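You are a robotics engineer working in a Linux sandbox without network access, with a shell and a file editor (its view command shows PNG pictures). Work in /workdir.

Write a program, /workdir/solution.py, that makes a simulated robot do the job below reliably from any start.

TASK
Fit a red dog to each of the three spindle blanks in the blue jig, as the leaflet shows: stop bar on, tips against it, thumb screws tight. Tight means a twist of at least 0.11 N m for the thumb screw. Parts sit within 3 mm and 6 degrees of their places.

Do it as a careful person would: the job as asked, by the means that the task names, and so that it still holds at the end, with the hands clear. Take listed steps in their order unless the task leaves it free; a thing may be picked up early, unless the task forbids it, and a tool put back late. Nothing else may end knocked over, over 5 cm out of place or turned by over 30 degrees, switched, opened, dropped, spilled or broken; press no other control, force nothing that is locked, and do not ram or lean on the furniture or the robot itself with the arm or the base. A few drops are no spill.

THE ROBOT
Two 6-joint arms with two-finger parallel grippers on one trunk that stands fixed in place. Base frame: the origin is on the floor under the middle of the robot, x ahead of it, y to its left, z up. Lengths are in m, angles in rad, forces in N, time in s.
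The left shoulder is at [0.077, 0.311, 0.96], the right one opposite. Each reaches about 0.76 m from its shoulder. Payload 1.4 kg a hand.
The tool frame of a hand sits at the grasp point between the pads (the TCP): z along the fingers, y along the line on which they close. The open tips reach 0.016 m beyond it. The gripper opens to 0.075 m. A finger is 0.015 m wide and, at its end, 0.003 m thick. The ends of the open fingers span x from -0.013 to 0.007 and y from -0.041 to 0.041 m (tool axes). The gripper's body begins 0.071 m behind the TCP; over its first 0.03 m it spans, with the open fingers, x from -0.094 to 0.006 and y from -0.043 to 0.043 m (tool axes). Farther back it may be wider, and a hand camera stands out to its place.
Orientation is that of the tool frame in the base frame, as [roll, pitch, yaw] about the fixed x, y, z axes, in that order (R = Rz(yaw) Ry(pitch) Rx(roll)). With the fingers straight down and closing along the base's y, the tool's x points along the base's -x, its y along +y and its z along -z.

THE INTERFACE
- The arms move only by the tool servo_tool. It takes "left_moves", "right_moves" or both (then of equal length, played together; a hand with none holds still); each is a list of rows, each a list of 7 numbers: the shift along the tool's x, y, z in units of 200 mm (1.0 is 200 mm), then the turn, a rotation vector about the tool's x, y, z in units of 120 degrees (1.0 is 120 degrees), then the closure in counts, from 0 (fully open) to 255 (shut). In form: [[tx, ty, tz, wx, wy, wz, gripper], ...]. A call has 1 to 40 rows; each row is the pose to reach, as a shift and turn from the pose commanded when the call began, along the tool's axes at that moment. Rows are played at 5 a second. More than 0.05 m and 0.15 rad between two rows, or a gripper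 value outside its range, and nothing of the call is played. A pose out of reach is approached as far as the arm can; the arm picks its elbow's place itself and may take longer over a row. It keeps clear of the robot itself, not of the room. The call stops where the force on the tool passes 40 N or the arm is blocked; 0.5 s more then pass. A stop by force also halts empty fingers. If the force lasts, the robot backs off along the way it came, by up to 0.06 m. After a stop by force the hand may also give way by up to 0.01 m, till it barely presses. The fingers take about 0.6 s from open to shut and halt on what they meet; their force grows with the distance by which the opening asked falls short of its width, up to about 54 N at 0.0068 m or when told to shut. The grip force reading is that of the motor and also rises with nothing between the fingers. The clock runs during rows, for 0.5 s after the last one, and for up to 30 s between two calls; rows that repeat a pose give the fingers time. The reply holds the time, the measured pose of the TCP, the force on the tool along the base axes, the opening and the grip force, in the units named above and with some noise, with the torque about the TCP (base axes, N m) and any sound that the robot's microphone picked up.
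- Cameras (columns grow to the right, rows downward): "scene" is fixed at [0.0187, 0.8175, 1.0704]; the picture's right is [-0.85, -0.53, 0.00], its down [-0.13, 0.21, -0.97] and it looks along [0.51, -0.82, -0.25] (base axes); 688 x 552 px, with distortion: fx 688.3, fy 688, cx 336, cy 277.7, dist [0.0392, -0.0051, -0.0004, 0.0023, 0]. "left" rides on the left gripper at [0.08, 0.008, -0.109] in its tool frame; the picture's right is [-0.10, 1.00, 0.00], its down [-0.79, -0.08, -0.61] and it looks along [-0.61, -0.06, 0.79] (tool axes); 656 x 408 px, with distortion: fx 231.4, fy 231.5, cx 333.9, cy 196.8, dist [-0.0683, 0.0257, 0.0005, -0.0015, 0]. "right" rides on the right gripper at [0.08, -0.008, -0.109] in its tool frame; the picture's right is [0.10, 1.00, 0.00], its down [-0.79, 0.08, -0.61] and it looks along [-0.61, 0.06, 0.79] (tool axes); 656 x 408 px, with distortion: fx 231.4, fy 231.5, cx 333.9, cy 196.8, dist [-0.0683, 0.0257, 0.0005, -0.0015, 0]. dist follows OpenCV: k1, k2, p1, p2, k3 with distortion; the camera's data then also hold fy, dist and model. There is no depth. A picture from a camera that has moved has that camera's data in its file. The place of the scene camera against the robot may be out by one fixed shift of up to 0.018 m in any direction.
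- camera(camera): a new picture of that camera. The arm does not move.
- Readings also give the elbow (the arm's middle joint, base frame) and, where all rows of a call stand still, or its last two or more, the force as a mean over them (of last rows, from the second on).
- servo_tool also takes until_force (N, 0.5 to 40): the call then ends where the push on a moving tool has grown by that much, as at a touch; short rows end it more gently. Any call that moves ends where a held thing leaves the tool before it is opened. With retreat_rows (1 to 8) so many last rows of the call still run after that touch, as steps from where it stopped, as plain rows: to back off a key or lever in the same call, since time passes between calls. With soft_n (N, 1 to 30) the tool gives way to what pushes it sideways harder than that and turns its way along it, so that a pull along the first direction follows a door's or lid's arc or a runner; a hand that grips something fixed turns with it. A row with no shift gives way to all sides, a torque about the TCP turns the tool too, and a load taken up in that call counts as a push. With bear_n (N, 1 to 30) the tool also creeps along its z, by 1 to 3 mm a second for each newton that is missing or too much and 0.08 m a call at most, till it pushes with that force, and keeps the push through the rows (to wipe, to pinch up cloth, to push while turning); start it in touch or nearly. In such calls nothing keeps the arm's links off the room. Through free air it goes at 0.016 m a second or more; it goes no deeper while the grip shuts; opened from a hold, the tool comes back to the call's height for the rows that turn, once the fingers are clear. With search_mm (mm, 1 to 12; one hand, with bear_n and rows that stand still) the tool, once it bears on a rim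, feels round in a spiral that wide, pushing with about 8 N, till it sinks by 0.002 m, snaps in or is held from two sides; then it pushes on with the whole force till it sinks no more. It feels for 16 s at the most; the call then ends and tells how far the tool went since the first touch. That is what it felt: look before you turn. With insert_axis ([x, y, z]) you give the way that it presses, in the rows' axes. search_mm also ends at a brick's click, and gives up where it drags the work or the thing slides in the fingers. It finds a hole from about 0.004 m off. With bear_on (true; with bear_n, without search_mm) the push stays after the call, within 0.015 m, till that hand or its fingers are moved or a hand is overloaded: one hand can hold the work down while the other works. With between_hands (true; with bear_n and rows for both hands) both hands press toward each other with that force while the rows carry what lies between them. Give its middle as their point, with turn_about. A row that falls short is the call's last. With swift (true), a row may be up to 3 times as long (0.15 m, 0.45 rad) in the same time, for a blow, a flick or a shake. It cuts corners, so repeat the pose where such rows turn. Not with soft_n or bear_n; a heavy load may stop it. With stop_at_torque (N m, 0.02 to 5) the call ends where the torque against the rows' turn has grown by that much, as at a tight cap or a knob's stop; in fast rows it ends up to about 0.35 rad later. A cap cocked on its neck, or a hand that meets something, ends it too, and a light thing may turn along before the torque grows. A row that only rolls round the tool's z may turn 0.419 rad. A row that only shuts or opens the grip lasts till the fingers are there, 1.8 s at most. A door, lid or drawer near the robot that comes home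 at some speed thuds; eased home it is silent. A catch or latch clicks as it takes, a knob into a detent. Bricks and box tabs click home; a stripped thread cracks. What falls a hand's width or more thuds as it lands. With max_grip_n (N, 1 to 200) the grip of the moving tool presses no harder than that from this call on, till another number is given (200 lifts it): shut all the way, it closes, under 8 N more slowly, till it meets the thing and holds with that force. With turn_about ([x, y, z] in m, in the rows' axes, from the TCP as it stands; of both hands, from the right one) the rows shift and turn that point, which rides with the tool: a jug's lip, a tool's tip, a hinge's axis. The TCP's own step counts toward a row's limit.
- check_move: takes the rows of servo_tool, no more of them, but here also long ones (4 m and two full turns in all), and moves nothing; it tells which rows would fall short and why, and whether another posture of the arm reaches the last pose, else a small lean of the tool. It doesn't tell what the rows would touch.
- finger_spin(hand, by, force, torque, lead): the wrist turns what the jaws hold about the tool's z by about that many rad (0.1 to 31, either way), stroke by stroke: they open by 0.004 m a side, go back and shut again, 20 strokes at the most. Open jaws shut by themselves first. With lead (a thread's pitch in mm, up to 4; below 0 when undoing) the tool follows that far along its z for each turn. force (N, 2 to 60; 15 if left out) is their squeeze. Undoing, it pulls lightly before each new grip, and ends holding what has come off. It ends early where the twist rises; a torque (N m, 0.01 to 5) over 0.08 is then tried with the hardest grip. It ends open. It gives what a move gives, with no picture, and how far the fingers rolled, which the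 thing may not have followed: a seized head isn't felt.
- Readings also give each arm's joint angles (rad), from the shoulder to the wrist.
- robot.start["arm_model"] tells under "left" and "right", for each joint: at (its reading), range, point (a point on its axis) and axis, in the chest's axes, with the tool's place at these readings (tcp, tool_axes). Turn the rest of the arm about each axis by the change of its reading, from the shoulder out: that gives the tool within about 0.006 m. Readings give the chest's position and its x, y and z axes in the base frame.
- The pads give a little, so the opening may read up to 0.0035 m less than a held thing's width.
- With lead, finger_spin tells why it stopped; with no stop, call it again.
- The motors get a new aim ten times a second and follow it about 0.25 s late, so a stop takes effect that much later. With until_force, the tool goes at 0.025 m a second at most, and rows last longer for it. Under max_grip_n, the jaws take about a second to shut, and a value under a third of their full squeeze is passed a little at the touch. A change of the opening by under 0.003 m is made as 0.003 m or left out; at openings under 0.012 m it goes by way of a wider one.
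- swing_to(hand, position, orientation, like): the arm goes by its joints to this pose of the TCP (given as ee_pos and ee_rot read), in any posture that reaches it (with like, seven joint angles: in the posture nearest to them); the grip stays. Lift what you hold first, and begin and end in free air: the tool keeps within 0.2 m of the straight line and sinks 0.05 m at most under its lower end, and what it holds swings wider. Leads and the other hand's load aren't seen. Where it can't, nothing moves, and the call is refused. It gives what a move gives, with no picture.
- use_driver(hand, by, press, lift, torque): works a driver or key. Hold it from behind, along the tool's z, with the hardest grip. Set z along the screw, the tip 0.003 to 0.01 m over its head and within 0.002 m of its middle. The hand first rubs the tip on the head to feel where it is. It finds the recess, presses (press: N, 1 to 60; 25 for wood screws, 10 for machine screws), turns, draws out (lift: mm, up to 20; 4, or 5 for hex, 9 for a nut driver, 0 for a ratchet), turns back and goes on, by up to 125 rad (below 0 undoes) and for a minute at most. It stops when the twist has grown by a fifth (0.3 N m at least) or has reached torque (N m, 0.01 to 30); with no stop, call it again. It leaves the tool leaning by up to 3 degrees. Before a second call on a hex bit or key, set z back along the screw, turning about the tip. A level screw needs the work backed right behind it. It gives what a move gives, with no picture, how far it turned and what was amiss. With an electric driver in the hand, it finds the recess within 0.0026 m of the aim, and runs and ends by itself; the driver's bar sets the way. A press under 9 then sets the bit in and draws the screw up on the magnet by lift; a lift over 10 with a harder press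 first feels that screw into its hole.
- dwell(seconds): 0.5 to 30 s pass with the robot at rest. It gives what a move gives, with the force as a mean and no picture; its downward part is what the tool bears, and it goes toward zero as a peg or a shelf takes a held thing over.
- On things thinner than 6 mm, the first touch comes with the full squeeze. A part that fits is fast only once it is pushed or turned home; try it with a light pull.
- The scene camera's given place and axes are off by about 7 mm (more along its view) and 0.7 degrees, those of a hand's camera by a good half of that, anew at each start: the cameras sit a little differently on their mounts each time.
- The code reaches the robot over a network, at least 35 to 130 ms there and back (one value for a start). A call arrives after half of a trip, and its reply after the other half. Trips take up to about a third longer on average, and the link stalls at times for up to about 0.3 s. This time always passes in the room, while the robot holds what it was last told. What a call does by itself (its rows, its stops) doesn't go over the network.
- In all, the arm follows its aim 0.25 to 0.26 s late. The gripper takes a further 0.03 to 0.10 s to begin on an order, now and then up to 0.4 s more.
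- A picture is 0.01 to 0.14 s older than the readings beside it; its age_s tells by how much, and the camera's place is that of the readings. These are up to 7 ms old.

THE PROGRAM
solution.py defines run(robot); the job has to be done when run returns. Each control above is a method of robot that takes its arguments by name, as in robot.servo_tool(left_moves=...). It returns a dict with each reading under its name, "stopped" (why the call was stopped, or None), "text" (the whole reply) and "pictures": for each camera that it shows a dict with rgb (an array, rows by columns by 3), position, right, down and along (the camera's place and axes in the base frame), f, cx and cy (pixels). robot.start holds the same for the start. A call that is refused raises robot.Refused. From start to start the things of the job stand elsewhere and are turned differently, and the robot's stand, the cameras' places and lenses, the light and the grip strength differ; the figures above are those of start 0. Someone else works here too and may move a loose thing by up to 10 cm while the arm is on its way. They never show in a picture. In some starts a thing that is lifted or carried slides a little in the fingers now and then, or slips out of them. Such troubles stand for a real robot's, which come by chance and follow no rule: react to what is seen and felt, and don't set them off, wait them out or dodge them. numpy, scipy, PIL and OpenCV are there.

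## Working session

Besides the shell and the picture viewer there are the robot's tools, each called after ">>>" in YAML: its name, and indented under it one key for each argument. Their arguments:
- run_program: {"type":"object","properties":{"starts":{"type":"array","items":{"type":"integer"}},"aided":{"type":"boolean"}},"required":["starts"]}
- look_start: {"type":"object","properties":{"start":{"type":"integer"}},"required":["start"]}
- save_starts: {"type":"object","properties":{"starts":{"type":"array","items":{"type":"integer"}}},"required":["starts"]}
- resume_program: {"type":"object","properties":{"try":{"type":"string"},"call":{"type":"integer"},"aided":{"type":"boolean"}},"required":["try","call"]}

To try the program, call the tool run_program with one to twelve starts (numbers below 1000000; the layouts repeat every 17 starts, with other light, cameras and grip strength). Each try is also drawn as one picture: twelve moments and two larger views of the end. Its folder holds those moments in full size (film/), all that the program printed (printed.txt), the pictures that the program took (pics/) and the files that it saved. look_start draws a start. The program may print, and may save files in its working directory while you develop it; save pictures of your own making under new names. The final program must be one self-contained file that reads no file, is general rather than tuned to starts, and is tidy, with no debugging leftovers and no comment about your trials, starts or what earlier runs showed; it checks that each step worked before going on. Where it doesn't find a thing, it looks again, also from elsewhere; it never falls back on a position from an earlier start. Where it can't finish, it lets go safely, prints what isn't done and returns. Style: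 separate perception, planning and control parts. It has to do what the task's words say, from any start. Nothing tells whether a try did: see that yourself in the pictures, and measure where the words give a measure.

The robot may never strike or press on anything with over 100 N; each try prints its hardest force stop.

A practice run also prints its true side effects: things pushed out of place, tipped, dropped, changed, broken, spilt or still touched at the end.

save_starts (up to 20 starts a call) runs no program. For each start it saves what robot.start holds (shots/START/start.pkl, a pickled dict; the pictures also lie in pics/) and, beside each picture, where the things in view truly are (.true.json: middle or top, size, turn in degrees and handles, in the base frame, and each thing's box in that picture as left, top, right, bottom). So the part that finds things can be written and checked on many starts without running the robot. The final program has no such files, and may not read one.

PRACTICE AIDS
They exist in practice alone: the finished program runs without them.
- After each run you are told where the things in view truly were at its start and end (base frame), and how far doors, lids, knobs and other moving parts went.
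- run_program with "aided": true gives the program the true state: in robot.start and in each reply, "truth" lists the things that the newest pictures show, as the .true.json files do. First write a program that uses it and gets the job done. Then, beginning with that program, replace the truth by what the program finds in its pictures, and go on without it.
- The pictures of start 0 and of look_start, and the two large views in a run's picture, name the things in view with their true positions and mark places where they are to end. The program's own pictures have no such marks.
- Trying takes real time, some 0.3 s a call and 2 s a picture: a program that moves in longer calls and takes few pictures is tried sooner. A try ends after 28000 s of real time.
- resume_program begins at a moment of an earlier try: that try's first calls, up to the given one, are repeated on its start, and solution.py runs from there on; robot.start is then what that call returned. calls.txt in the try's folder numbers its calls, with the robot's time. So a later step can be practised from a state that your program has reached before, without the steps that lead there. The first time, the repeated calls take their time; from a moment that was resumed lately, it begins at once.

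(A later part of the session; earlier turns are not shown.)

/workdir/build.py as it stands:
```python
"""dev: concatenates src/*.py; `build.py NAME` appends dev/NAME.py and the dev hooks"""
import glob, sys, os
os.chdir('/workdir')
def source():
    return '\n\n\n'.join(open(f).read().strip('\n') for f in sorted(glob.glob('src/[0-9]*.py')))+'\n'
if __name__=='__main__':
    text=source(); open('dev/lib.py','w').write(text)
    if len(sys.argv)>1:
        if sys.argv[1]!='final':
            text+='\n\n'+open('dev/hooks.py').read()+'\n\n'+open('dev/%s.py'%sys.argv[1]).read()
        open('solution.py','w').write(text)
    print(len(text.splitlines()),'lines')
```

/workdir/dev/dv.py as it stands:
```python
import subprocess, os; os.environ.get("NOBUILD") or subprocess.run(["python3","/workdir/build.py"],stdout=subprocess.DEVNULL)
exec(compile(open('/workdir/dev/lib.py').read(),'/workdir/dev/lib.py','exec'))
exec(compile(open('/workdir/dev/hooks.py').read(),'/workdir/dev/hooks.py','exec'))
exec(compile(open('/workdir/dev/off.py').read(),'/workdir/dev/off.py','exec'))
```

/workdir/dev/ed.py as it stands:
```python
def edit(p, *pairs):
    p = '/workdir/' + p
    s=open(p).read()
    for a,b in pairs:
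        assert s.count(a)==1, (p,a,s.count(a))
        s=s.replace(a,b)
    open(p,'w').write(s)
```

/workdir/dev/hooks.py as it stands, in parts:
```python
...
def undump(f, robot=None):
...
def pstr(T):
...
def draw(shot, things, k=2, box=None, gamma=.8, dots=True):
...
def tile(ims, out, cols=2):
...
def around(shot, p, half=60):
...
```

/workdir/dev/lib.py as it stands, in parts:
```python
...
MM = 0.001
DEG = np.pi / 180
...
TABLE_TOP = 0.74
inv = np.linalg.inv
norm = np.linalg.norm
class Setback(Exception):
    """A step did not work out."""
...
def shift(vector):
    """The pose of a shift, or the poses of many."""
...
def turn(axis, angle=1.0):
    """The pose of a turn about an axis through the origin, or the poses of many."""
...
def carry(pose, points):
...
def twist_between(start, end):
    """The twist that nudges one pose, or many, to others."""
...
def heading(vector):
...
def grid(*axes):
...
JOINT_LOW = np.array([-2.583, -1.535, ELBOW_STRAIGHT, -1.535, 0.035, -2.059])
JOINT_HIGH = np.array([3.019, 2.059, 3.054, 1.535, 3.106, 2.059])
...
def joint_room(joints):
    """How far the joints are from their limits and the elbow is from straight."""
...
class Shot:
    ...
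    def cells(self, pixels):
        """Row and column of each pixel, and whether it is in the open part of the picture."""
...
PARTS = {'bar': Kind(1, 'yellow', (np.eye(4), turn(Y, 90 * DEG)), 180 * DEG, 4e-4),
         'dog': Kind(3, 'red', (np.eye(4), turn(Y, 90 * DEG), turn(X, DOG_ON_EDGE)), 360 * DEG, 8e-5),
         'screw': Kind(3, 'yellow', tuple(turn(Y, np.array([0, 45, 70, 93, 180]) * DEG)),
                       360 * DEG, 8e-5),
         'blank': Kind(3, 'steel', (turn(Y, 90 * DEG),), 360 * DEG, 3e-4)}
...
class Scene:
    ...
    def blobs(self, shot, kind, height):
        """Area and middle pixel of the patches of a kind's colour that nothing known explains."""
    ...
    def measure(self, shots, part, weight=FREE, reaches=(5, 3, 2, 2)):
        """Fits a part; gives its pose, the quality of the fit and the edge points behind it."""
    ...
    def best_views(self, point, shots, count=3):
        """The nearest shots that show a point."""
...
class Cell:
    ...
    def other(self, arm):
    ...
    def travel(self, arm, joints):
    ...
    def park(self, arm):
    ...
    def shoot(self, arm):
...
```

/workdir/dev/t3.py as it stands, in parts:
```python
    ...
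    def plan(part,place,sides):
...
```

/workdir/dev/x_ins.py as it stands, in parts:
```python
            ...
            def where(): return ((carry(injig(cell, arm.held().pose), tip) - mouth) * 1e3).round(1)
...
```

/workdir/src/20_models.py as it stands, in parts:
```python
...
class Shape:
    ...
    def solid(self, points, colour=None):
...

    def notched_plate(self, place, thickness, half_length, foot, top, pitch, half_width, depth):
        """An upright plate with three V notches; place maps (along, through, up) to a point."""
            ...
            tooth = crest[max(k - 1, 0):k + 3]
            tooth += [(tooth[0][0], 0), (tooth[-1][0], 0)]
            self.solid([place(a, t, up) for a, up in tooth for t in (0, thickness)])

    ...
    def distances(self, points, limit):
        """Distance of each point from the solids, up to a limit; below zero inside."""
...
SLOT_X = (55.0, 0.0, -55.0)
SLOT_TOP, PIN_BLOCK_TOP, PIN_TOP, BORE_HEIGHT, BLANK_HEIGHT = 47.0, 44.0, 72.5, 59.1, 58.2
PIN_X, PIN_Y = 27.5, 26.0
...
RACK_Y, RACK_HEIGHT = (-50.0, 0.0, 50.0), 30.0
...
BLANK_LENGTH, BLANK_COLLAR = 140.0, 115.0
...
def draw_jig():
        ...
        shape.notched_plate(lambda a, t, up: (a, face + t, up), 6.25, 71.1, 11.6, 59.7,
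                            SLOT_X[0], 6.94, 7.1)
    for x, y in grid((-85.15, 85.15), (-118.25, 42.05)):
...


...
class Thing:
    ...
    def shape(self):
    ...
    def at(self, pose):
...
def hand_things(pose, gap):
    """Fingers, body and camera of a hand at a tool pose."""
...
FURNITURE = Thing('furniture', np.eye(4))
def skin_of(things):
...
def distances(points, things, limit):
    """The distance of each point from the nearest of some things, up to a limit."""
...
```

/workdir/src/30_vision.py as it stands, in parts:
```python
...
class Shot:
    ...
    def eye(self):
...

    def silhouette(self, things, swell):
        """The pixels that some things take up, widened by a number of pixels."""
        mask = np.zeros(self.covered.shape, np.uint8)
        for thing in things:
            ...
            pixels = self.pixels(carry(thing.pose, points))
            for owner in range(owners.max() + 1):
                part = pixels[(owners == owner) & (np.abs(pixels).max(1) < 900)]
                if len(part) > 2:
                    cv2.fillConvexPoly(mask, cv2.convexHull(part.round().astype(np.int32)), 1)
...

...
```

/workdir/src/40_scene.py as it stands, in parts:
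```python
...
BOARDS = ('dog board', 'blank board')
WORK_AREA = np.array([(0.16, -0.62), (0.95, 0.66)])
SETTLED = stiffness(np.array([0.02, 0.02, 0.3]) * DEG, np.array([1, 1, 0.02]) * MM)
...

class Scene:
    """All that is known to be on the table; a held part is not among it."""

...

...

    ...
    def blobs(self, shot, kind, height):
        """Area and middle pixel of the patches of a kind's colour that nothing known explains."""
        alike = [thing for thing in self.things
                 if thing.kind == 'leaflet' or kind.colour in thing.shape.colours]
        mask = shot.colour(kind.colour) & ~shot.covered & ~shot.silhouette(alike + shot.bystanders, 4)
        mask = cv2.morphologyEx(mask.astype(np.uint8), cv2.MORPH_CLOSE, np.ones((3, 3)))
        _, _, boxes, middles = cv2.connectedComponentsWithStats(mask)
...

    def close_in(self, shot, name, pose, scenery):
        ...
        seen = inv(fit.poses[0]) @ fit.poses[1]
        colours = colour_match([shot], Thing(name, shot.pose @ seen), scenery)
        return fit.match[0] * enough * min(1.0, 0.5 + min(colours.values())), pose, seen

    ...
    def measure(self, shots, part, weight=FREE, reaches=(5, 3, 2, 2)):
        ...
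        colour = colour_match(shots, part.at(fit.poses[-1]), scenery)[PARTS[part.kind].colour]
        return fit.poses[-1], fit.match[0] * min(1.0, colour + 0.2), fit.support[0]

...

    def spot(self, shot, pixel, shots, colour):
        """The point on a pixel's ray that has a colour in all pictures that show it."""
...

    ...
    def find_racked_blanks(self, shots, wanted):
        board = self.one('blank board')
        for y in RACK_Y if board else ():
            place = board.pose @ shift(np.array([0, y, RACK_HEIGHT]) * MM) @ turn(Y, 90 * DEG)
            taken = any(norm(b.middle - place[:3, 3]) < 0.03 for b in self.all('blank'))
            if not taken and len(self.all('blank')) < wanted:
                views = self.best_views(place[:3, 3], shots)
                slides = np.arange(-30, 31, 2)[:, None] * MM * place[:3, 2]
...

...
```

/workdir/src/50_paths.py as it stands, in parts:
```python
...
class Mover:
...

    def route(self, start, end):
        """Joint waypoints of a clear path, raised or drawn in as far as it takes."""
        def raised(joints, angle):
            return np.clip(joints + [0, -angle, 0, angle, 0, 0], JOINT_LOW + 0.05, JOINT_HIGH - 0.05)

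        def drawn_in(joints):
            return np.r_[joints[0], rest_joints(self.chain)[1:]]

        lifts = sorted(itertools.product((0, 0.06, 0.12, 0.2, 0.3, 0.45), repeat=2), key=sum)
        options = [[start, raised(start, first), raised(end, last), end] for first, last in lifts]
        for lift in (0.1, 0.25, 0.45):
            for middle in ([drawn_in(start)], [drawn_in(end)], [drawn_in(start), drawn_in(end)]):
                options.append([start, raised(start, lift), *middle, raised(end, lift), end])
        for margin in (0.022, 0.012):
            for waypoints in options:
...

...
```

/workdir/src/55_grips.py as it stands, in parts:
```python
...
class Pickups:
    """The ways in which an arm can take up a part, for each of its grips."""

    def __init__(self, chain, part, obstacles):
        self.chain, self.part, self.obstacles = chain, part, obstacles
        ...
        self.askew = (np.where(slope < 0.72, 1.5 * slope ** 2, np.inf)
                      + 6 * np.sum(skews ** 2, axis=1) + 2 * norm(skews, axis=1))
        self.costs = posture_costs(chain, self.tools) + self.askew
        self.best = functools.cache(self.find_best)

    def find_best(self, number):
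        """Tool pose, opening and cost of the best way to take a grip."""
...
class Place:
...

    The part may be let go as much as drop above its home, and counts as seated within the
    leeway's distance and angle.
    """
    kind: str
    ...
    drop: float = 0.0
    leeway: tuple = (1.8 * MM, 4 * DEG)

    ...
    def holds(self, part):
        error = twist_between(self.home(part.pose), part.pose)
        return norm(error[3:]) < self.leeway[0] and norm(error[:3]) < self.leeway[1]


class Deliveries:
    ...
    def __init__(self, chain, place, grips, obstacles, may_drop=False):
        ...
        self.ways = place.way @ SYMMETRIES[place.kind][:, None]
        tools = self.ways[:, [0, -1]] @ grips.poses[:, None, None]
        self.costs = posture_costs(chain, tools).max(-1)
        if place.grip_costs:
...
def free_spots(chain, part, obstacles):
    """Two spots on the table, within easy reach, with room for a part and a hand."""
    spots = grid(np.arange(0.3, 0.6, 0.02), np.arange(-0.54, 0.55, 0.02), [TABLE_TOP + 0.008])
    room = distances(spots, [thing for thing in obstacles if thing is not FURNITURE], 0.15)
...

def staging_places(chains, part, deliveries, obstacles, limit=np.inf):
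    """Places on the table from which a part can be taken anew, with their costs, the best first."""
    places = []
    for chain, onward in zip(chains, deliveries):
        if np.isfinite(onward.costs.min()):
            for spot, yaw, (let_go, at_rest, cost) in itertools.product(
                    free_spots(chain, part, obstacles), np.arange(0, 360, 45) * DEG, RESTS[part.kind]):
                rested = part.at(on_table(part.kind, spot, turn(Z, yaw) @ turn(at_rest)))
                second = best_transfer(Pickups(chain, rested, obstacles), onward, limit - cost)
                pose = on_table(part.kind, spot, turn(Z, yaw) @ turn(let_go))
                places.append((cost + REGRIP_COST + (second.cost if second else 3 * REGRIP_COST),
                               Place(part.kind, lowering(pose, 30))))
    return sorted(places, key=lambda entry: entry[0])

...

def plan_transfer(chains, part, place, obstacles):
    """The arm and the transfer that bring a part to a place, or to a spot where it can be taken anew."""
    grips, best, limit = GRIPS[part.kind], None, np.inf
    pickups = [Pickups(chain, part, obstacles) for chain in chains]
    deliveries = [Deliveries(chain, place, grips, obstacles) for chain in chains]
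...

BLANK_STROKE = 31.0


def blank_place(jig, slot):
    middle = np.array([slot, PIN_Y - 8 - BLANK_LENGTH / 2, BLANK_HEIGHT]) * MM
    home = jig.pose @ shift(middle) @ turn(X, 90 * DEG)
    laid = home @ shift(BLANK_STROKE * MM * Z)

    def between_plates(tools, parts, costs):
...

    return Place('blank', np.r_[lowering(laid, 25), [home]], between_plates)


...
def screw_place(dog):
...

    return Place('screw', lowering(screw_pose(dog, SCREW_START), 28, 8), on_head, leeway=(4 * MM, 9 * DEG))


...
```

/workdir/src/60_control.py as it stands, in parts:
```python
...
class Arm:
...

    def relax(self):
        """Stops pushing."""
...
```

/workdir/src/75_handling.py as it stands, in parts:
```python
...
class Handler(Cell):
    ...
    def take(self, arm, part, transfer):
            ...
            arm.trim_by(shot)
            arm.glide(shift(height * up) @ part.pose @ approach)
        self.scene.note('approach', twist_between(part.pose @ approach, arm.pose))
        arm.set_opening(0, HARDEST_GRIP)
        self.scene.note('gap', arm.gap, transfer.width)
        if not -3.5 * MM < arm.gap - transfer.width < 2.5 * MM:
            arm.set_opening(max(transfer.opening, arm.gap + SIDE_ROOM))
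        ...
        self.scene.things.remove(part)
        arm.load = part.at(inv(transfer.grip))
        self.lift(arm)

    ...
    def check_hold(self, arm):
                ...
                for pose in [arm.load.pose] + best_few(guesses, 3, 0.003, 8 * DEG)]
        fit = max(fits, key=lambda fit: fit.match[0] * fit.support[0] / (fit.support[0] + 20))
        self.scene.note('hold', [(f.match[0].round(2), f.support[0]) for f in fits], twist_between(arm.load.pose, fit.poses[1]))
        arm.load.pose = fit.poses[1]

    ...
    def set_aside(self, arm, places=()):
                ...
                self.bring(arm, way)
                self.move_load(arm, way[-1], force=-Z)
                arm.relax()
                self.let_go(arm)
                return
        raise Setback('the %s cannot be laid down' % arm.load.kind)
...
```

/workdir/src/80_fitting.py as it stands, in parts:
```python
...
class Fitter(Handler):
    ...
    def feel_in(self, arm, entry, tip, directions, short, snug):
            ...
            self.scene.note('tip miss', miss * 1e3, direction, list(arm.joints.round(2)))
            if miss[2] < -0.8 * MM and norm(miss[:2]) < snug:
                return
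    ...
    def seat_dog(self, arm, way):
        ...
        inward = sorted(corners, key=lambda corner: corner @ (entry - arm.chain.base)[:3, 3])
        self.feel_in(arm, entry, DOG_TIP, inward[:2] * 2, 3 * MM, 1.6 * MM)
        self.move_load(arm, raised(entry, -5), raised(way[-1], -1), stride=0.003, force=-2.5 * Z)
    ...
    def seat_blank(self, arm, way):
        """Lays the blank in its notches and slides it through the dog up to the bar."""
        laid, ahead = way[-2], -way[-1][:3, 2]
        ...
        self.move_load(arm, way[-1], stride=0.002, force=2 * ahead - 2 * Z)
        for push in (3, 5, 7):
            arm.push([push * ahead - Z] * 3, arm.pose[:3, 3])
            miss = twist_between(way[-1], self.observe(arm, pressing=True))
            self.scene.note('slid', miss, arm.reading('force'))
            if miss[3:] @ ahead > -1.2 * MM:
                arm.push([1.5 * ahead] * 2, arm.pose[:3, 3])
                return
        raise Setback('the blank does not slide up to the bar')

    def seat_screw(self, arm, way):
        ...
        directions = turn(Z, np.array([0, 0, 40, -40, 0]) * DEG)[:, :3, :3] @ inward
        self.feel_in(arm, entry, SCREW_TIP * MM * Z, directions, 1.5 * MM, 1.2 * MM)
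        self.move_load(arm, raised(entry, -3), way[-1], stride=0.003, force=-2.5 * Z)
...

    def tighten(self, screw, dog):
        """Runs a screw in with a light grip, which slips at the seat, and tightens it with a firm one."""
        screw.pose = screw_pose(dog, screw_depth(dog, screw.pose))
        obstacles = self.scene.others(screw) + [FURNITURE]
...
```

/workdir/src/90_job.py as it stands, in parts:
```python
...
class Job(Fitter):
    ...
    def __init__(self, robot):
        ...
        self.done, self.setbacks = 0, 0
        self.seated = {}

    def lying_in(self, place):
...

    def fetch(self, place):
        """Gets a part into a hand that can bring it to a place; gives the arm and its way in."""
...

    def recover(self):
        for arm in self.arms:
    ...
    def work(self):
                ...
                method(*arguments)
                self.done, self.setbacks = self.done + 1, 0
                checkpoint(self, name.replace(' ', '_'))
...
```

```bash
cd /workdir && rm -rf backup/src2 && cp -r src backup/src2 && cat > /tmp/e.py <<'EOF'
exec(open('/workdir/dev/ed.py').read())
edit('src/20_models.py',
("""    def notched_plate(self, place, thickness, half_length, foot, top, pitch, half_width, depth):""",
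 """    def notched_plate(self, place, thickness, half_length, foot, top, pitch, half_width, depth,
                      colour=None):"""),
("""            tooth += [(tooth[0][0], 0), (tooth[-1][0], 0)]
            self.solid([place(a, t, up) for a, up in tooth for t in (0, thickness)])""",
 """            tooth += [(tooth[0][0], foot), (tooth[-1][0], foot)]
            self.solid([place(a, t, up) for a, up in tooth for t in (0, thickness)], colour)"""),
("SLOT_X[0], 6.94, 7.1)", "SLOT_X[0], 6.94, 7.1, 'steel')"))
edit('src/30_vision.py',
('''    def silhouette(self, things, swell):
        """The pixels that some things take up, widened by a number of pixels."""
''', '''    def silhouette(self, things, swell, colour=None):
        """The pixels that some things, or their solids of one colour, take up, a little widened."""
'''),
("""            for owner in range(owners.max() + 1):
                part = pixels[(owners == owner) & (np.abs(pixels).max(1) < 900)]
                if len(part) > 2:""", """            for owner, own_colour in enumerate(thing.shape.colours):
                part = pixels[(owners == owner) & (np.abs(pixels).max(1) < 900)]
                if len(part) > 2 and colour in (None, own_colour):"""))
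edit('src/40_scene.py',
("WORK_AREA = np.array([(0.16, -0.62)", "WORK_AREA = np.array([(0.2, -0.62)"),
("""        alike = [thing for thing in self.things
                 if thing.kind == 'leaflet' or kind.colour in thing.shape.colours]
        mask = shot.colour(kind.colour) & ~shot.covered & ~shot.silhouette(alike + shot.bystanders, 4)
""", """        mask = (shot.colour(kind.colour) & ~shot.covered & ~shot.silhouette(self.things, 4, kind.colour)
                & ~shot.silhouette(self.all('leaflet') + shot.bystanders, 4))
"""),
("""        colours = colour_match([shot], Thing(name, shot.pose @ seen), scenery)
        return fit.match[0] * enough * min(1.0, 0.5 + min(colours.values())), pose, seen""",
"""        colours = colour_match([shot], Thing(name, shot.pose @ seen), scenery)
        return fit.match[0] * enough * min(1.0, 0.5 + min(colours.values())), pose, seen"""),
("""        return fit.poses[-1], fit.match[0] * min(1.0, colour + 0.2), fit.support[0]""",
 """        usual = 0.5 if part.kind == 'blank' else 0.8
        return fit.poses[-1], fit.match[0] * min(1.0, colour / usual), fit.support[0]"""),
("""        board = self.one('blank board')
        for y in RACK_Y if board else ():
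            place = board.pose @ shift(np.array([0, y, RACK_HEIGHT]) * MM) @ turn(Y, 90 * DEG)
            taken = any(norm(b.middle - place[:3, 3]) < 0.03 for b in self.all('blank'))
            if not taken and len(self.all('blank')) < wanted:
""", """        for place in free_notches(self.things):
            if len(self.all('blank')) < wanted:
"""),
("""class Scene:
""", '''def free_notches(things):
    """The poses of blanks in those notches of their board in which none is known to lie."""
    places = [board.pose @ shift(np.array([0, y, RACK_HEIGHT]) * MM) @ turn(Y, 90 * DEG)
              for board in things if board.kind == 'blank board' for y in RACK_Y]
    return [place for place in places
            if all(norm(thing.middle - place[:3, 3]) > 0.03 for thing in things if thing.kind == 'blank')]


class Scene:
'''))
edit('src/50_paths.py',
('''    def route(self, start, end):
        """Joint waypoints of a clear path, raised or drawn in as far as it takes."""
        def raised(joints, angle):
            return np.clip(joints + [0, -angle, 0, angle, 0, 0], JOINT_LOW + 0.05, JOINT_HIGH - 0.05)

        def drawn_in(joints):
            return np.r_[joints[0], rest_joints(self.chain)[1:]]

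        lifts = sorted(itertools.product((0, 0.06, 0.12, 0.2, 0.3, 0.45), repeat=2), key=sum)
        options = [[start, raised(start, first), raised(end, last), end] for first, last in lifts]
        for lift in (0.1, 0.25, 0.45):
            for middle in ([drawn_in(start)], [drawn_in(end)], [drawn_in(start), drawn_in(end)]):
                options.append([start, raised(start, lift), *middle, raised(end, lift), end])
''', '''    def exits(self, joints):
        """Postures by which to leave a posture or come to it: ever higher ones, then roomy ones."""
        lifts = np.clip(joints + np.outer((0, 0.06, 0.12, 0.2, 0.3, 0.45), (0, -1, 0, 1, 0, 0)),
                        JOINT_LOW + 0.05, JOINT_HIGH - 0.05)
        steps = self.chain.joints(shift(0.05 * grid((-1, 0, 1), (-1, 0, 1), [1])) @ self.chain.tool(joints))
        return [*lifts, *sorted(steps[joint_room(steps) > 0], key=lambda step: -self.room(step, 0.06))[:2]]

    def route(self, start, end):
        """Joint waypoints of a clear path, raised or drawn in as far as it takes."""
        pairs = sorted(itertools.product(enumerate(self.exits(start)), enumerate(self.exits(end))),
                       key=lambda pair: pair[0][0] + pair[1][0])
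        first, last = (np.r_[joints[0], rest_joints(self.chain)[1:]] for joints in (start, end))
        options = [[start, out, back, end] for (_, out), (_, back) in pairs]
        options += [[start, out, *middle, back, end] for (j, out), (k, back) in pairs if j == k
                    for middle in ([first], [last], [first, last])]
'''))
edit('src/55_grips.py',
('''    """The ways in which an arm can take up a part, for each of its grips."""

    def __init__(self, chain, part, obstacles):''', '''    """The ways in which an arm can take up a part, unlike some that were tried in vain."""

    def __init__(self, chain, part, obstacles, tried=()):'''),
("""                      + 6 * np.sum(skews ** 2, axis=1) + 2 * norm(skews, axis=1))
""", """                      + 6 * np.sum(skews ** 2, axis=1) + 2 * norm(skews, axis=1))
        for tool in tried:
            unlike = norm((self.tools - tool)[..., :3, :] * [1, 1, 1, 30], axis=(-2, -1))
            self.askew += 1.5 * np.exp(-(unlike / 0.7) ** 2)
"""),
("""    The part may be let go as much as drop above its home, and counts as seated within the
    leeway's distance and angle.
""", """    The part may be let go as much as drop above its home. It counts as being there within
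    the leeway: an angle, a distance across its own z and one along it.
"""),
("leeway: tuple = (1.8 * MM, 4 * DEG)", "leeway: tuple = (4 * DEG, 1.8 * MM, 1.8 * MM)"),
("""        error = twist_between(self.home(part.pose), part.pose)
        return norm(error[3:]) < self.leeway[0] and norm(error[:3]) < self.leeway[1]
""", """        error = twist_between(np.eye(4), inv(self.home(part.pose)) @ part.pose)
        return all(norm(piece) < most for piece, most in zip(np.split(error, [3, 5]), self.leeway))
"""),
("""        tools = self.ways[:, [0, -1]] @ grips.poses[:, None, None]
""", """        tools = shift([0 * Z, self.drop * Z]) @ self.ways[:, [0, -1]] @ grips.poses[:, None, None]
"""),
("spots = grid(np.arange(0.3, 0.6, 0.02),", "spots = grid(np.arange(0.34, 0.6, 0.02),"),
('''def staging_places(chains, part, deliveries, obstacles, limit=np.inf):
    """Places on the table from which a part can be taken anew, with their costs, the best first."""
    places = []
    for chain, onward in zip(chains, deliveries):
        if np.isfinite(onward.costs.min()):
            for spot, yaw, (let_go, at_rest, cost) in itertools.product(
                    free_spots(chain, part, obstacles), np.arange(0, 360, 45) * DEG, RESTS[part.kind]):
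                rested = part.at(on_table(part.kind, spot, turn(Z, yaw) @ turn(at_rest)))
                second = best_transfer(Pickups(chain, rested, obstacles), onward, limit - cost)
                pose = on_table(part.kind, spot, turn(Z, yaw) @ turn(let_go))
                places.append((cost + REGRIP_COST + (second.cost if second else 3 * REGRIP_COST),
                               Place(part.kind, lowering(pose, 30))))
''', '''def rests(chain, part, obstacles):
    """Poses in which a part may be let go, the poses in which it then lies, and the costs."""
    for notch in free_notches(obstacles) if part.kind == 'blank' else ():
        yield notch, notch, -1
    for spot, yaw, (*attitudes, cost) in itertools.product(
            free_spots(chain, part, obstacles), np.arange(0, 360, 45) * DEG, RESTS[part.kind]):
        yield *(on_table(part.kind, spot, turn(Z, yaw) @ turn(spin)) for spin in attitudes), cost


def staging_places(chains, part, deliveries, obstacles, limit=np.inf):
    """Places from which a part can be taken anew, with their costs, the best first."""
    places = []
    for chain, onward in zip(chains, deliveries):
        if np.isfinite(onward.costs.min()):
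            for let_go, at_rest, cost in rests(chain, part, obstacles):
                second = best_transfer(Pickups(chain, part.at(at_rest), obstacles), onward, limit - cost)
                places.append((cost + REGRIP_COST + (second.cost if second else 3 * REGRIP_COST),
                               Place(part.kind, lowering(let_go, 30), drop=6 * MM)))
'''),
("def plan_transfer(chains, part, place, obstacles):", "def plan_transfer(chains, part, place, obstacles, tried):"),
("pickups = [Pickups(chain, part, obstacles) for chain in chains]", "pickups = [Pickups(chain, part, obstacles, tried) for chain in chains]"),
('''BLANK_STROKE = 31.0


def blank_place(jig, slot):
    middle = np.array([slot, PIN_Y - 8 - BLANK_LENGTH / 2, BLANK_HEIGHT]) * MM
    home = jig.pose @ shift(middle) @ turn(X, 90 * DEG)
    laid = home @ shift(BLANK_STROKE * MM * Z)
''', '''def blank_pose(jig, slot, short):
    """The pose of a blank whose tip is some mm short of the bar."""
    middle = np.array([slot, PIN_Y - 8 - BLANK_LENGTH / 2 - short, BLANK_HEIGHT]) * MM
    return jig.pose @ shift(middle) @ turn(X, 90 * DEG)


def blank_place(jig, slot):
    """In the notches and through the dog; the last of the way is left to a push."""
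'''),
('''    return Place('blank', np.r_[lowering(laid, 25), [home]], between_plates)
''', '''    way = np.r_[lowering(blank_pose(jig, slot, 31), 25), [blank_pose(jig, slot, 7)]]
    return Place('blank', way, between_plates, leeway=(3 * DEG, 2.5 * MM, 11 * MM))


def plan_push(chain, home, obstacles):
    """Tool poses that bring shut fingertips from behind to the collar of a blank, and the cost."""
    ahead = -home[:3, 2]
    sideways, forward, face, twist = grid(np.arange(-45, 46, 15), (-12, 0, 12), (-90, 0, 90), (-15, 0, 15)).T
    upright = turn(Z, heading(ahead)) @ turn(X, sideways * DEG) @ turn(Y, forward * DEG) @ turn(X, np.pi)
    contact = np.where(face[:, None] == 0, (7, 0, 7), np.outer(-face / 90, 5 * Y) + (-2, 0, 7)) * MM
    tools = (shift(carry(home, BLANK_LENGTH / 2 * MM * Z)) @ upright @ turn(Z, (face + twist) * DEG)
             @ shift(-contact))
    paths = shift([HOVER * Z - 0.026 * ahead, -0.026 * ahead, -0.006 * ahead]) @ tools[:, None]
    costs = posture_costs(chain, paths).max(1) + (np.abs(forward) + np.abs(twist)) / 50
    k, cost = roomiest(paths, np.zeros(len(paths)), costs, obstacles + [Thing('blank', home)])
    return None if k is None else [*paths[k, :2], tools[k]], cost
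'''),
("on_head, leeway=(4 * MM, 9 * DEG))", "on_head,\n                 leeway=(9 * DEG, 3.5 * MM, 8 * MM))"))
edit('src/60_control.py',
('''    def relax(self):''', '''    def settle(self, pose):
        """Goes to a tool pose in free air, and again while friction leaves the hand off it."""
        for _ in range(6):
            self.glide(pose)
            self.relax()
            if norm((self.pose - pose)[:3, 3]) < 1.5 * MM:
                return

    def relax(self):'''))
edit('src/75_handling.py',
("""            arm.glide(shift(height * up) @ part.pose @ approach)
        self.scene.note('approach', twist_between(part.pose @ approach, arm.pose))
        arm.set_opening(0, HARDEST_GRIP)
        self.scene.note('gap', arm.gap, transfer.width)
""", """            (arm.glide if height else arm.settle)(shift(height * up) @ part.pose @ approach)
        self.scene.note('approach', twist_between(part.pose @ approach, arm.pose))
        arm.set_opening(0, HARDEST_GRIP)
        self.scene.note('gap', arm.gap, transfer.width, twist_between(part.pose @ approach, arm.pose))
"""),
("""        arm.load = part.at(inv(transfer.grip))
""", """        arm.load = part.at(shift((inv(arm.pose) @ part.pose @ approach)[:3, 3] * [1, 0, 1]) @ inv(transfer.grip))
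"""),
("""        fit = max(fits, key=lambda fit: fit.match[0] * fit.support[0] / (fit.support[0] + 20))
""", """        fit = max(fits, key=lambda fit: fit.match[0] * fit.support[0] / (fit.support[0] + 20)
                  - 15 * norm((fit.poses[1] - arm.load.pose)[:3, 3]))
"""),
("""                self.move_load(arm, way[-1], force=-Z)
                arm.relax()
                self.let_go(arm)
""", """                tool = way[-1] @ inv(arm.load.pose)
                sunk = TABLE_TOP - skin_of(hand_things(tool, arm.gap))[:, 2].min()
                arm.glide(shift(max(sunk, 0) * Z) @ tool, stride=0.004, force=-Z)
                arm.relax()
                self.let_go(arm).pose = way[-1]
"""))
edit('src/80_fitting.py',
("if miss[2] < -0.8 * MM and norm(miss[:2]) < snug:", "if miss[2] < -0.8 * MM and norm(miss[:2]) < min(snug - 0.4 * miss[2], 3.5 * MM):"),
("3 * MM, 1.6 * MM)", "3 * MM, 1.3 * MM)"), ("1.5 * MM, 1.2 * MM)", "1.5 * MM, 0.9 * MM)"),
('''"""Lays the blank in its notches and slides it through the dog up to the bar."""''', '''"""Lays the blank in its notches and slides it through the dog."""'''),
("""        for push in (3, 5, 7):
            arm.push([push * ahead - Z] * 3, arm.pose[:3, 3])
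            miss = twist_between(way[-1], self.observe(arm, pressing=True))
            self.scene.note('slid', miss, arm.reading('force'))
            if miss[3:] @ ahead > -1.2 * MM:
                arm.push([1.5 * ahead] * 2, arm.pose[:3, 3])
                return
        raise Setback('the blank does not slide up to the bar')
""", '''        for push in (3, 4, 5, 5):
            self.scene.note('slid', twist_between(way[-1], arm.held().pose), arm.reading('force'))
            if (arm.held().pose - way[-1])[:3, 3] @ ahead > -5 * MM:
                arm.relax()
                return
            arm.push([push * ahead - Z] * 3, arm.pose[:3, 3])
        raise Setback('the blank does not slide through the dog')

    def push_home(self, blank, slot):
        """Pushes a blank by its collar until the tip is against the bar."""
        home = blank_pose(self.scene.one('jig'), slot, 0)
        obstacles = self.scene.others(blank) + [FURNITURE]
        arm, path, cost = min(((arm, *plan_push(arm.calibration.chain, home, obstacles))
                               for arm in self.arms), key=lambda plan: plan[2])
        self.scene.note('push', arm.side, cost)
        if path is None:
            raise Setback('there is no way to push the blank')
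        hover, behind, touch = path
        for overtravel in (10, 16, 22):
            self.park(self.other(arm))
            arm.set_opening(0, LIGHT_GRIP)
            arm.trim = np.eye(4)
            self.travel(arm, arm.joints_for(hover))
            shot = self.shoot(arm)
            self.scene.locate(shot)
            arm.trim_by(shot)
            arm.glide(behind)
            arm.glide(shift(-overtravel * MM * home[:3, 2]) @ touch, stride=0.003)
            self.scene.note('pushed', twist_between(touch, arm.pose), arm.reading('force'))
            arm.glide(behind, hover)
            shots = self.look_twice(probes_on(blank.at(home)), (0.13, 0.25))
            short = self.scene.gauge_along(shots, blank, home, np.arange(-2, 20, 0.25) * MM)
            self.scene.note('short', short)
            if short < 1.6 * MM:
                blank.pose = home
                return
        raise Setback('the blank does not come up to the bar')
'''),
('''    def tighten(self, screw, dog):
        """Runs a screw in with a light grip, which slips at the seat, and tightens it with a firm one."""
''', '''    def tighten(self, screw, dog):
        """Runs a screw in with a light grip, which slips at the seat, then tightens it with a firm one."""
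'''))
edit('src/40_scene.py',
('''    def spot(self, shot''', '''    def gauge_along(self, shots, part, pose, distances):
        """Moves a part to the likeliest of some distances along a pose's z, and gives that."""
        for shot in shots:
            self.locate(shot, [part])
        ratings = rate_guesses(shots, part.at(pose), np.outer(distances, pose[:3, 2]), self.others(part), 1)
        part.pose = pose @ shift(distances[ratings.argmax()] * Z)
        return distances[ratings.argmax()]

    def spot(self, shot'''),
("self.locate(shot, [part])", "self.locate(shot)"))
s = open('/workdir/src/90_job.py').read()
a, b = s.index('    def fetch(self, place):'), s.index('    def recover(self):')
s = s[:a] + '''    def put(self, place, seat):
        """Gets a part into a place, by way of the table if it needs another grip; gives the part."""
        for _ in range(5):
            arm, planned = next((arm for arm in self.arms if arm.load), None), []
            if arm is None:
                part = self.inspect(self.choose(place))
                if place.holds(part):
                    return part
                k, transfer = plan_transfer([each.calibration.chain for each in self.arms], part, place,
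                                            self.scene.others(part) + [FURNITURE], self.tried)
                arm, planned = self.arms[k], [] if transfer.place is place else [transfer.place]
                self.scene.note('plan', arm.side, transfer.cost, transfer.place is place, pstr(transfer.grip), list(arm.chain.joints(transfer.tool).round(2)))
                self.tried.append(transfer.tool)
                self.take(arm, part, transfer)
            way = self.way_in(arm, place)
            if way is None:
                self.scene.note('aside')
                self.set_aside(arm, self.staging(arm, place, planned))
                continue
            self.bring(arm, way)
            self.watch(arm, way)
            seat(arm, way)
            part = self.let_go(arm)
            seen = self.scene.track(self.both_shots(arm), part, HELD, [place.home(part.pose)])
            self.scene.note('confirm', place.kind, seen, twist_between(place.home(part.pose), part.pose))
            if seen and place.holds(part):
                return part
        raise Setback('the %s does not get into its place' % place.kind)

    def fit_bar(self):
        place = bar_place(self.scene.one('jig'))
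        bar = self.put(place, self.seat_bar)
        bar.pose, bar.seated = place.home(bar.pose), True

    def fit_dog(self, slot):
        place = dog_place(self.scene.one('jig'), slot)
        dog = self.dogs[slot] = self.put(place, self.seat_dog)
        dog.pose, dog.seated = place.home(dog.pose), True

    def fit_blank(self, slot):
        blank = self.put(blank_place(self.scene.one('jig'), slot), self.seat_blank)
        self.push_home(blank, slot)
        blank.seated = True

    def fit_screw(self, slot):
        screw = self.put(screw_place(self.dogs[slot]), self.seat_screw)
        self.tighten(screw, self.dogs[slot])
        screw.seated = True

    def steps(self):
        """The name of each step, its method and that method's arguments."""
        steps = [('finding the things', self.survey), ('stop bar', self.fit_bar)]
        for part, method in (('dog', self.fit_dog), ('blank', self.fit_blank), ('thumb screw', self.fit_screw)):
            steps += [(name + ' ' + part, method, slot) for name, slot in zip(('far', 'middle', 'near'), SLOT_X)]
        return steps

''' + s[b:]
s = s.replace("        self.seated = {}\n", "        self.dogs, self.tried = {}, []\n").replace("self.done, self.setbacks = self.done + 1, 0", "self.done, self.setbacks, self.tried = self.done + 1, 0, []")
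open('/workdir/src/90_job.py', 'w').write(s)
EOF
python3 /tmp/e.py && cat dev/off.py | head -60; cat dev/t8.py | head -40
```

```text
def load_raw(n):
    raw,mounts=pickle.load(open('/workdir/data/%s.pkl'%n,'rb'))
    S=[]
    for r in raw:
        s=Shot(r,r['side'],r['joints'],r['gap'],[Thing(*b) for b in r['by']]); s.truth=r['truth']; S.append(s)
    return S,{k:Calibration(k,m) for k,m in mounts.items()}
def truth_of(S):
    th={}
    for s in S:
        for t in s.truth or []: th[(t['name'],tuple(np.round(t['centre'],2)))]=t
    return list(th.values())
NAMES={'bar':'stop bar','dog':'carrier dog','blank':'spindle blank','screw':'thumb screw','dog board':'dog board','blank board':'blank board','leaflet':'dog fitting leaflet'}
def gauge(scene,T):
    A=[];B=[]
    for k in ('dog board','blank board'):
        m=scene.one(k); t=[t for t in T if t['name']==k]
        if m and t: A.append(m.pose[:2,3]); B.append(t[0]['centre'][:2])
    A=np.array(A);B=np.array(B)
    if len(A)<2: return turn(Z,-heading(scene.one('jig').pose[:3,0]))
    a=heading(B[1]-B[0])-heading(A[1]-A[0]); G=turn(Z,a); G[:2,3]=B.mean(0)-G[:2,:2]@A.mean(0); return G
def compare(scene,T,only=None,tol=None):
    G=gauge(scene,T); out=[]
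    for t in scene.things:
        if t.kind=='jig' or (only and t.kind not in only): continue
        c=[x for x in T if x['name']==NAMES[t.kind]]
        if not c: out.append('%s ?'%t.kind); continue
        m=carry(G,t.middle); x=min(c,key=lambda x:norm(m-x['centre'])); P=G@t.pose
        e=(m-x['centre'])*1000; tilt=np.degrees(angle_between(P[:3,2],Z))
        if t.kind=='bar': tilt=min(tilt,180-tilt)
        yaw=(np.degrees(heading(P[:3,0]))-x['yaw']+90*(t.kind=='leaflet')*-1+180)%360-180
        if t.kind=='bar': yaw=(yaw+90)%180-90
        if t.kind in('screw','blank'): yaw=0
        if tol is None or norm(e)>tol or abs(tilt-x['tilt'])>tol*2 or abs(yaw)>tol*2: out.append('%s %s yaw %.1f tilt %.0f/%d'%(t.kind,e.round(1),yaw,tilt,x['tilt']))
    return out
def plot(series, size=(520, 340), title=''):
    """series: list of (x, y, colour, line)"""
    from PIL import Image, ImageDraw
    im = Image.new('RGB', size, 'white'); d = ImageDraw.Draw(im)
    xs = np.concatenate([np.asarray(s[0], float) for s in series]); ys = np.concatenate([np.asarray(s[1], float) for s in series])
    x0, x1, y0, y1 = xs.min(), xs.max() + 1e-9, ys.min(), ys.max() + 1e-9
    P = lambda x, y: (40 + (x - x0) / (x1 - x0) * (size[0] - 50), size[1] - 20 - (y - y0) / (y1 - y0) * (size[1] - 35))
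    def ticks(a, b):
        st = 10 ** np.floor(np.log10((b - a) / 4)); st *= [k for k in (1, 2, 5, 10) if (b - a) / (st * k) < 10][0]
        return np.arange(np.ceil(a / st) * st, b, st)
    for t in ticks(x0, x1): d.line([P(t, y0), P(t, y1)], fill='#888' if abs(t) < 1e-9 else '#ddd'); d.text((P(t, y0)[0] - 5, size[1] - 15), '%g' % round(t, 6), fill='black')
    for t in ticks(y0, y1): d.line([P(x0, t), P(x1, t)], fill='#888' if abs(t) < 1e-9 else '#ddd'); d.text((2, P(x0, t)[1] - 5), '%g' % round(t, 6), fill='black')
    for x, y, c, line in series:
        pts = [P(a, b) for a, b in zip(x, y)]
        if line: d.line(pts, fill=c)
        for a, b in pts: d.ellipse([a - 2, b - 2, a + 2, b + 2], fill=c)
    d.text((50, 2), title, fill='black'); return im
exec(open('/workdir/dev/dv.py').read())
import glob
for f in sorted(glob.glob('/workdir/runs/00[89]_*/survey.pkl')):
    job,S,log=undump(f)
    raw=[dict(side=s.side,joints=s.joints,gap=s.gap,rgb=s.rgb,f=s.lens[0,0],fy=s.lens[1,1],cx=s.lens[0,2],cy=s.lens[1,2],dist=s.distortion,truth=s.truth,by=[(t.kind,t.pose) for t in s.bystanders]) for s in S]
    pickle.dump((raw,{k:a.calibration.given_mount for k,a in job.arms.items()}),open('/workdir/data/%s.pkl'%f.split('/')[-2].split('start')[1],'wb'))
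```

```bash
cd /workdir && cat > /tmp/d3.py <<'EOF'
exec(open('/workdir/dev/dv.py').read())
for n in (0, 1, 2, 4, 5, 7, 8, 10, 12, 14, 15, 16):
    scene, shots, cal = undump('/tmp/pt%d.pkl' % n)
    jig = scene.one('jig'); out = []
    for s in shots:
        if norm(s.eye - jig.middle) < 0.4 and s.cells(s.pixels(jig.middle))[2]:
            c = colour_match([s], jig, scene.others(jig)); out.append('%.2f/%.2f' % (c['blue'], c['steel']))
    bl = [scene.measure(scene.best_views(b.middle, shots), b)[1] for b in scene.all('blank')]
    print(n, *out[:12], '| blanks', np.array(bl), 'blobs', sum(len(scene.blobs(s, PARTS['blank'], TABLE_TOP + .02)) for s in shots))
EOF
python3 /tmp/d3.py
```

```text
0 0.77/0.50 0.85/0.29 0.92/0.38 0.77/0.22 0.72/0.47 0.83/0.37 0.71/0.50 0.75/0.25 0.78/0.28 0.81/0.23 0.81/0.19 | blanks [0.91 0.71 0.72] blobs 18
1 0.81/0.36 0.85/0.20 0.85/0.36 0.85/0.27 0.87/0.24 0.83/0.54 0.83/0.38 0.72/0.38 0.78/0.33 0.73/0.36 0.67/0.22 0.78/0.20 | blanks [0.74 0.67 0.53] blobs 4
2 0.81/0.65 0.78/0.23 0.75/0.45 0.53/0.32 0.85/0.43 0.77/0.46 0.78/0.30 0.85/0.27 0.78/0.23 | blanks [0.82 0.81 0.73] blobs 11
4 0.80/0.69 0.85/0.34 0.88/0.34 0.83/0.24 0.86/0.35 0.86/0.37 0.90/0.55 0.84/0.14 0.87/0.16 0.91/0.17 0.85/0.16 0.87/0.21 | blanks [0.89 0.77 0.78] blobs 3
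5 0.86/0.51 0.80/0.21 0.90/0.59 0.86/0.42 0.84/0.46 0.84/0.50 0.83/0.36 0.93/0.34 0.79/0.14 0.77/0.14 0.88/0.31 0.76/0.17 | blanks [0.63 0.85 0.9 ] blobs 14
7 0.91/0.47 0.90/0.29 0.88/0.33 0.85/0.23 0.83/0.12 0.84/0.34 0.77/0.07 0.88/0.37 0.85/0.09 0.94/0.14 0.84/0.10 0.82/0.07 | blanks [0.82 0.82 0.83] blobs 8
8 0.76/0.47 0.82/0.39 0.77/0.29 0.84/0.28 0.81/0.33 0.84/0.51 0.77/0.48 0.88/0.32 0.84/0.33 0.83/0.27 0.80/0.20 0.82/0.26 | blanks [0.85 0.7  0.57] blobs 15
10 0.91/0.35 0.95/0.20 0.89/0.22 0.91/0.32 0.83/0.07 0.86/0.33 0.86/0.09 0.87/0.39 0.84/0.13 0.93/0.15 0.81/0.12 0.78/0.10 | blanks [0.96 0.92 0.9 ] blobs 4
12 0.76/0.70 0.71/0.52 0.68/0.54 0.69/0.48 0.72/0.45 0.74/0.37 0.69/0.50 0.74/0.50 0.79/0.53 0.70/0.54 0.82/0.37 | blanks [0.57 0.46 0.41] blobs 11
14 0.90/0.56 0.83/0.56 0.84/0.43 0.79/0.27 0.81/0.47 0.78/0.19 0.84/0.44 0.79/0.26 0.84/0.25 0.78/0.27 0.71/0.15 0.86/0.24 | blanks [0.84 0.76 0.62] blobs 5
15 0.91/0.49 0.85/0.46 0.86/0.34 0.78/0.16 0.77/0.13 0.80/0.44 0.79/0.13 0.80/0.18 0.73/0.16 0.73/0.14 0.81/0.13 | blanks [0.66 0.78 0.83] blobs 4
16 0.92/0.42 0.87/0.47 0.94/0.25 0.85/0.16 0.86/0.14 0.88/0.32 0.87/0.30 0.86/0.33 0.80/0.37 0.69/0.38 0.82/0.28 0.80/0.23 | blanks [0.92 0.9  0.91] blobs 7
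```

```bash
cd /workdir && cat > /tmp/e.py <<'EOF'
exec(open('/workdir/dev/ed.py').read())
import shutil
shutil.copy('/workdir/backup/src2/20_models.py', '/workdir/src/20_models.py'); shutil.copy('/workdir/backup/src2/30_vision.py', '/workdir/src/30_vision.py')
edit('src/40_scene.py',
("""        mask = (shot.colour(kind.colour) & ~shot.covered & ~shot.silhouette(self.things, 4, kind.colour)
                & ~shot.silhouette(self.all('leaflet') + shot.bystanders, 4))
""", """        alike = [thing for thing in self.things
                 if thing.kind == 'leaflet' or kind.colour in thing.shape.colours]
        mask = shot.colour(kind.colour) & ~shot.covered & ~shot.silhouette(alike + shot.bystanders, 4)
"""))
EOF
python3 /tmp/e.py; cat > /tmp/d3.py <<'EOF'
exec(open('/workdir/dev/dv.py').read())
from PIL import Image
ims = []
for n in (12, 8, 1):
    scene, shots, cal = undump('/tmp/pt%d.pkl' % n)
    for b in scene.all('blank'):
        v = scene.best_views(b.middle, shots); fit = align(v, [b], [FREE], scene.others(b))
        print(n, fit.match, fit.support, [round(colour_match([s], b, scene.others(b))['steel'], 2) for s in v])
    s = v[0]; box = around(s, b.middle, 110)
    ims += [draw(s, scene.things, 2, box, 1.0, False), Image.fromarray(s.colour('steel').astype('uint8') * 255).crop(box).resize((440, 440))]
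    for s in v:
        pts = painted_points(s, b, scene.others(b))['steel']; r, c, i = s.cells(s.pixels(pts)); px = cv2.GaussianBlur(s.image, (0, 0), .7)[r[i], c[i]] + 2
        print('   top', np.percentile(px.max(1), [10, 30, 50, 70, 90]), 'sat', np.percentile(1 - px.min(1) / px.max(1), [10, 30, 50, 70, 90]), 'median', np.median(px, 0))
tile(ims, '/tmp/a.png', 4)
EOF
python3 /tmp/d3.py
```

```text
12 [0.83] [583.] [np.float64(0.45), np.float64(0.34), np.float64(0.53)]
12 [0.8] [626.] [np.float64(0.33), np.float64(0.55), np.float64(0.32)]
12 [0.88] [552.] [np.float64(0.6), np.float64(0.26), np.float64(0.22)]
   top [104.9  120.3  140.75 160.52 203.13] sat [0.06 0.11 0.14 0.25 0.39] median [140.75 136.02 121.91]
   top [ 85.3   94.18 109.77 128.99 151.11] sat [0.1  0.21 0.3  0.39 0.46] median [109.77  92.64  67.4 ]
   top [ 95.06 105.59 116.58 132.15 145.08] sat [0.13 0.22 0.3  0.38 0.42] median [116.58  98.49  77.11]
8 [0.9] [523.] [np.float64(0.52), np.float64(0.61), np.float64(0.42)]
8 [0.7] [571.] [np.float64(0.53), np.float64(0.52), np.float64(0.65)]
8 [0.67] [539.] [np.float64(0.5), np.float64(0.61), np.float64(0.62)]
   top [102.99 120.54 128.91 146.95 213.35] sat [0.02 0.07 0.18 0.35 0.42] median [128.91 108.61  91.6 ]
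   top [ 87.01  98.92 110.57 128.13 148.07] sat [0.06 0.09 0.14 0.25 0.4 ] median [110.57 103.44  91.67]
   top [ 84.22 104.6  113.93 126.02 153.16] sat [0.04 0.08 0.13 0.23 0.37] median [113.93 105.97  95.91]
1 [0.82] [510.] [np.float64(0.73), np.float64(0.47), np.float64(0.41)]
1 [0.9] [496.] [np.float64(0.63), np.float64(0.48), np.float64(0.39)]
1 [0.78] [452.] [np.float64(0.57), np.float64(0.55), np.float64(0.49)]
   top [ 91.45 114.01 126.05 156.77 199.87] sat [0.05 0.08 0.13 0.33 0.45] median [126.05 121.67 103.97]
   top [ 88.36 100.35 116.56 138.75 160.89] sat [0.07 0.08 0.15 0.27 0.39] median [116.56 112.97  98.94]
   top [ 84.79  95.46 113.82 122.22 158.27] sat [0.07 0.11 0.19 0.31 0.42] median [113.59 108.71  91.08]
```

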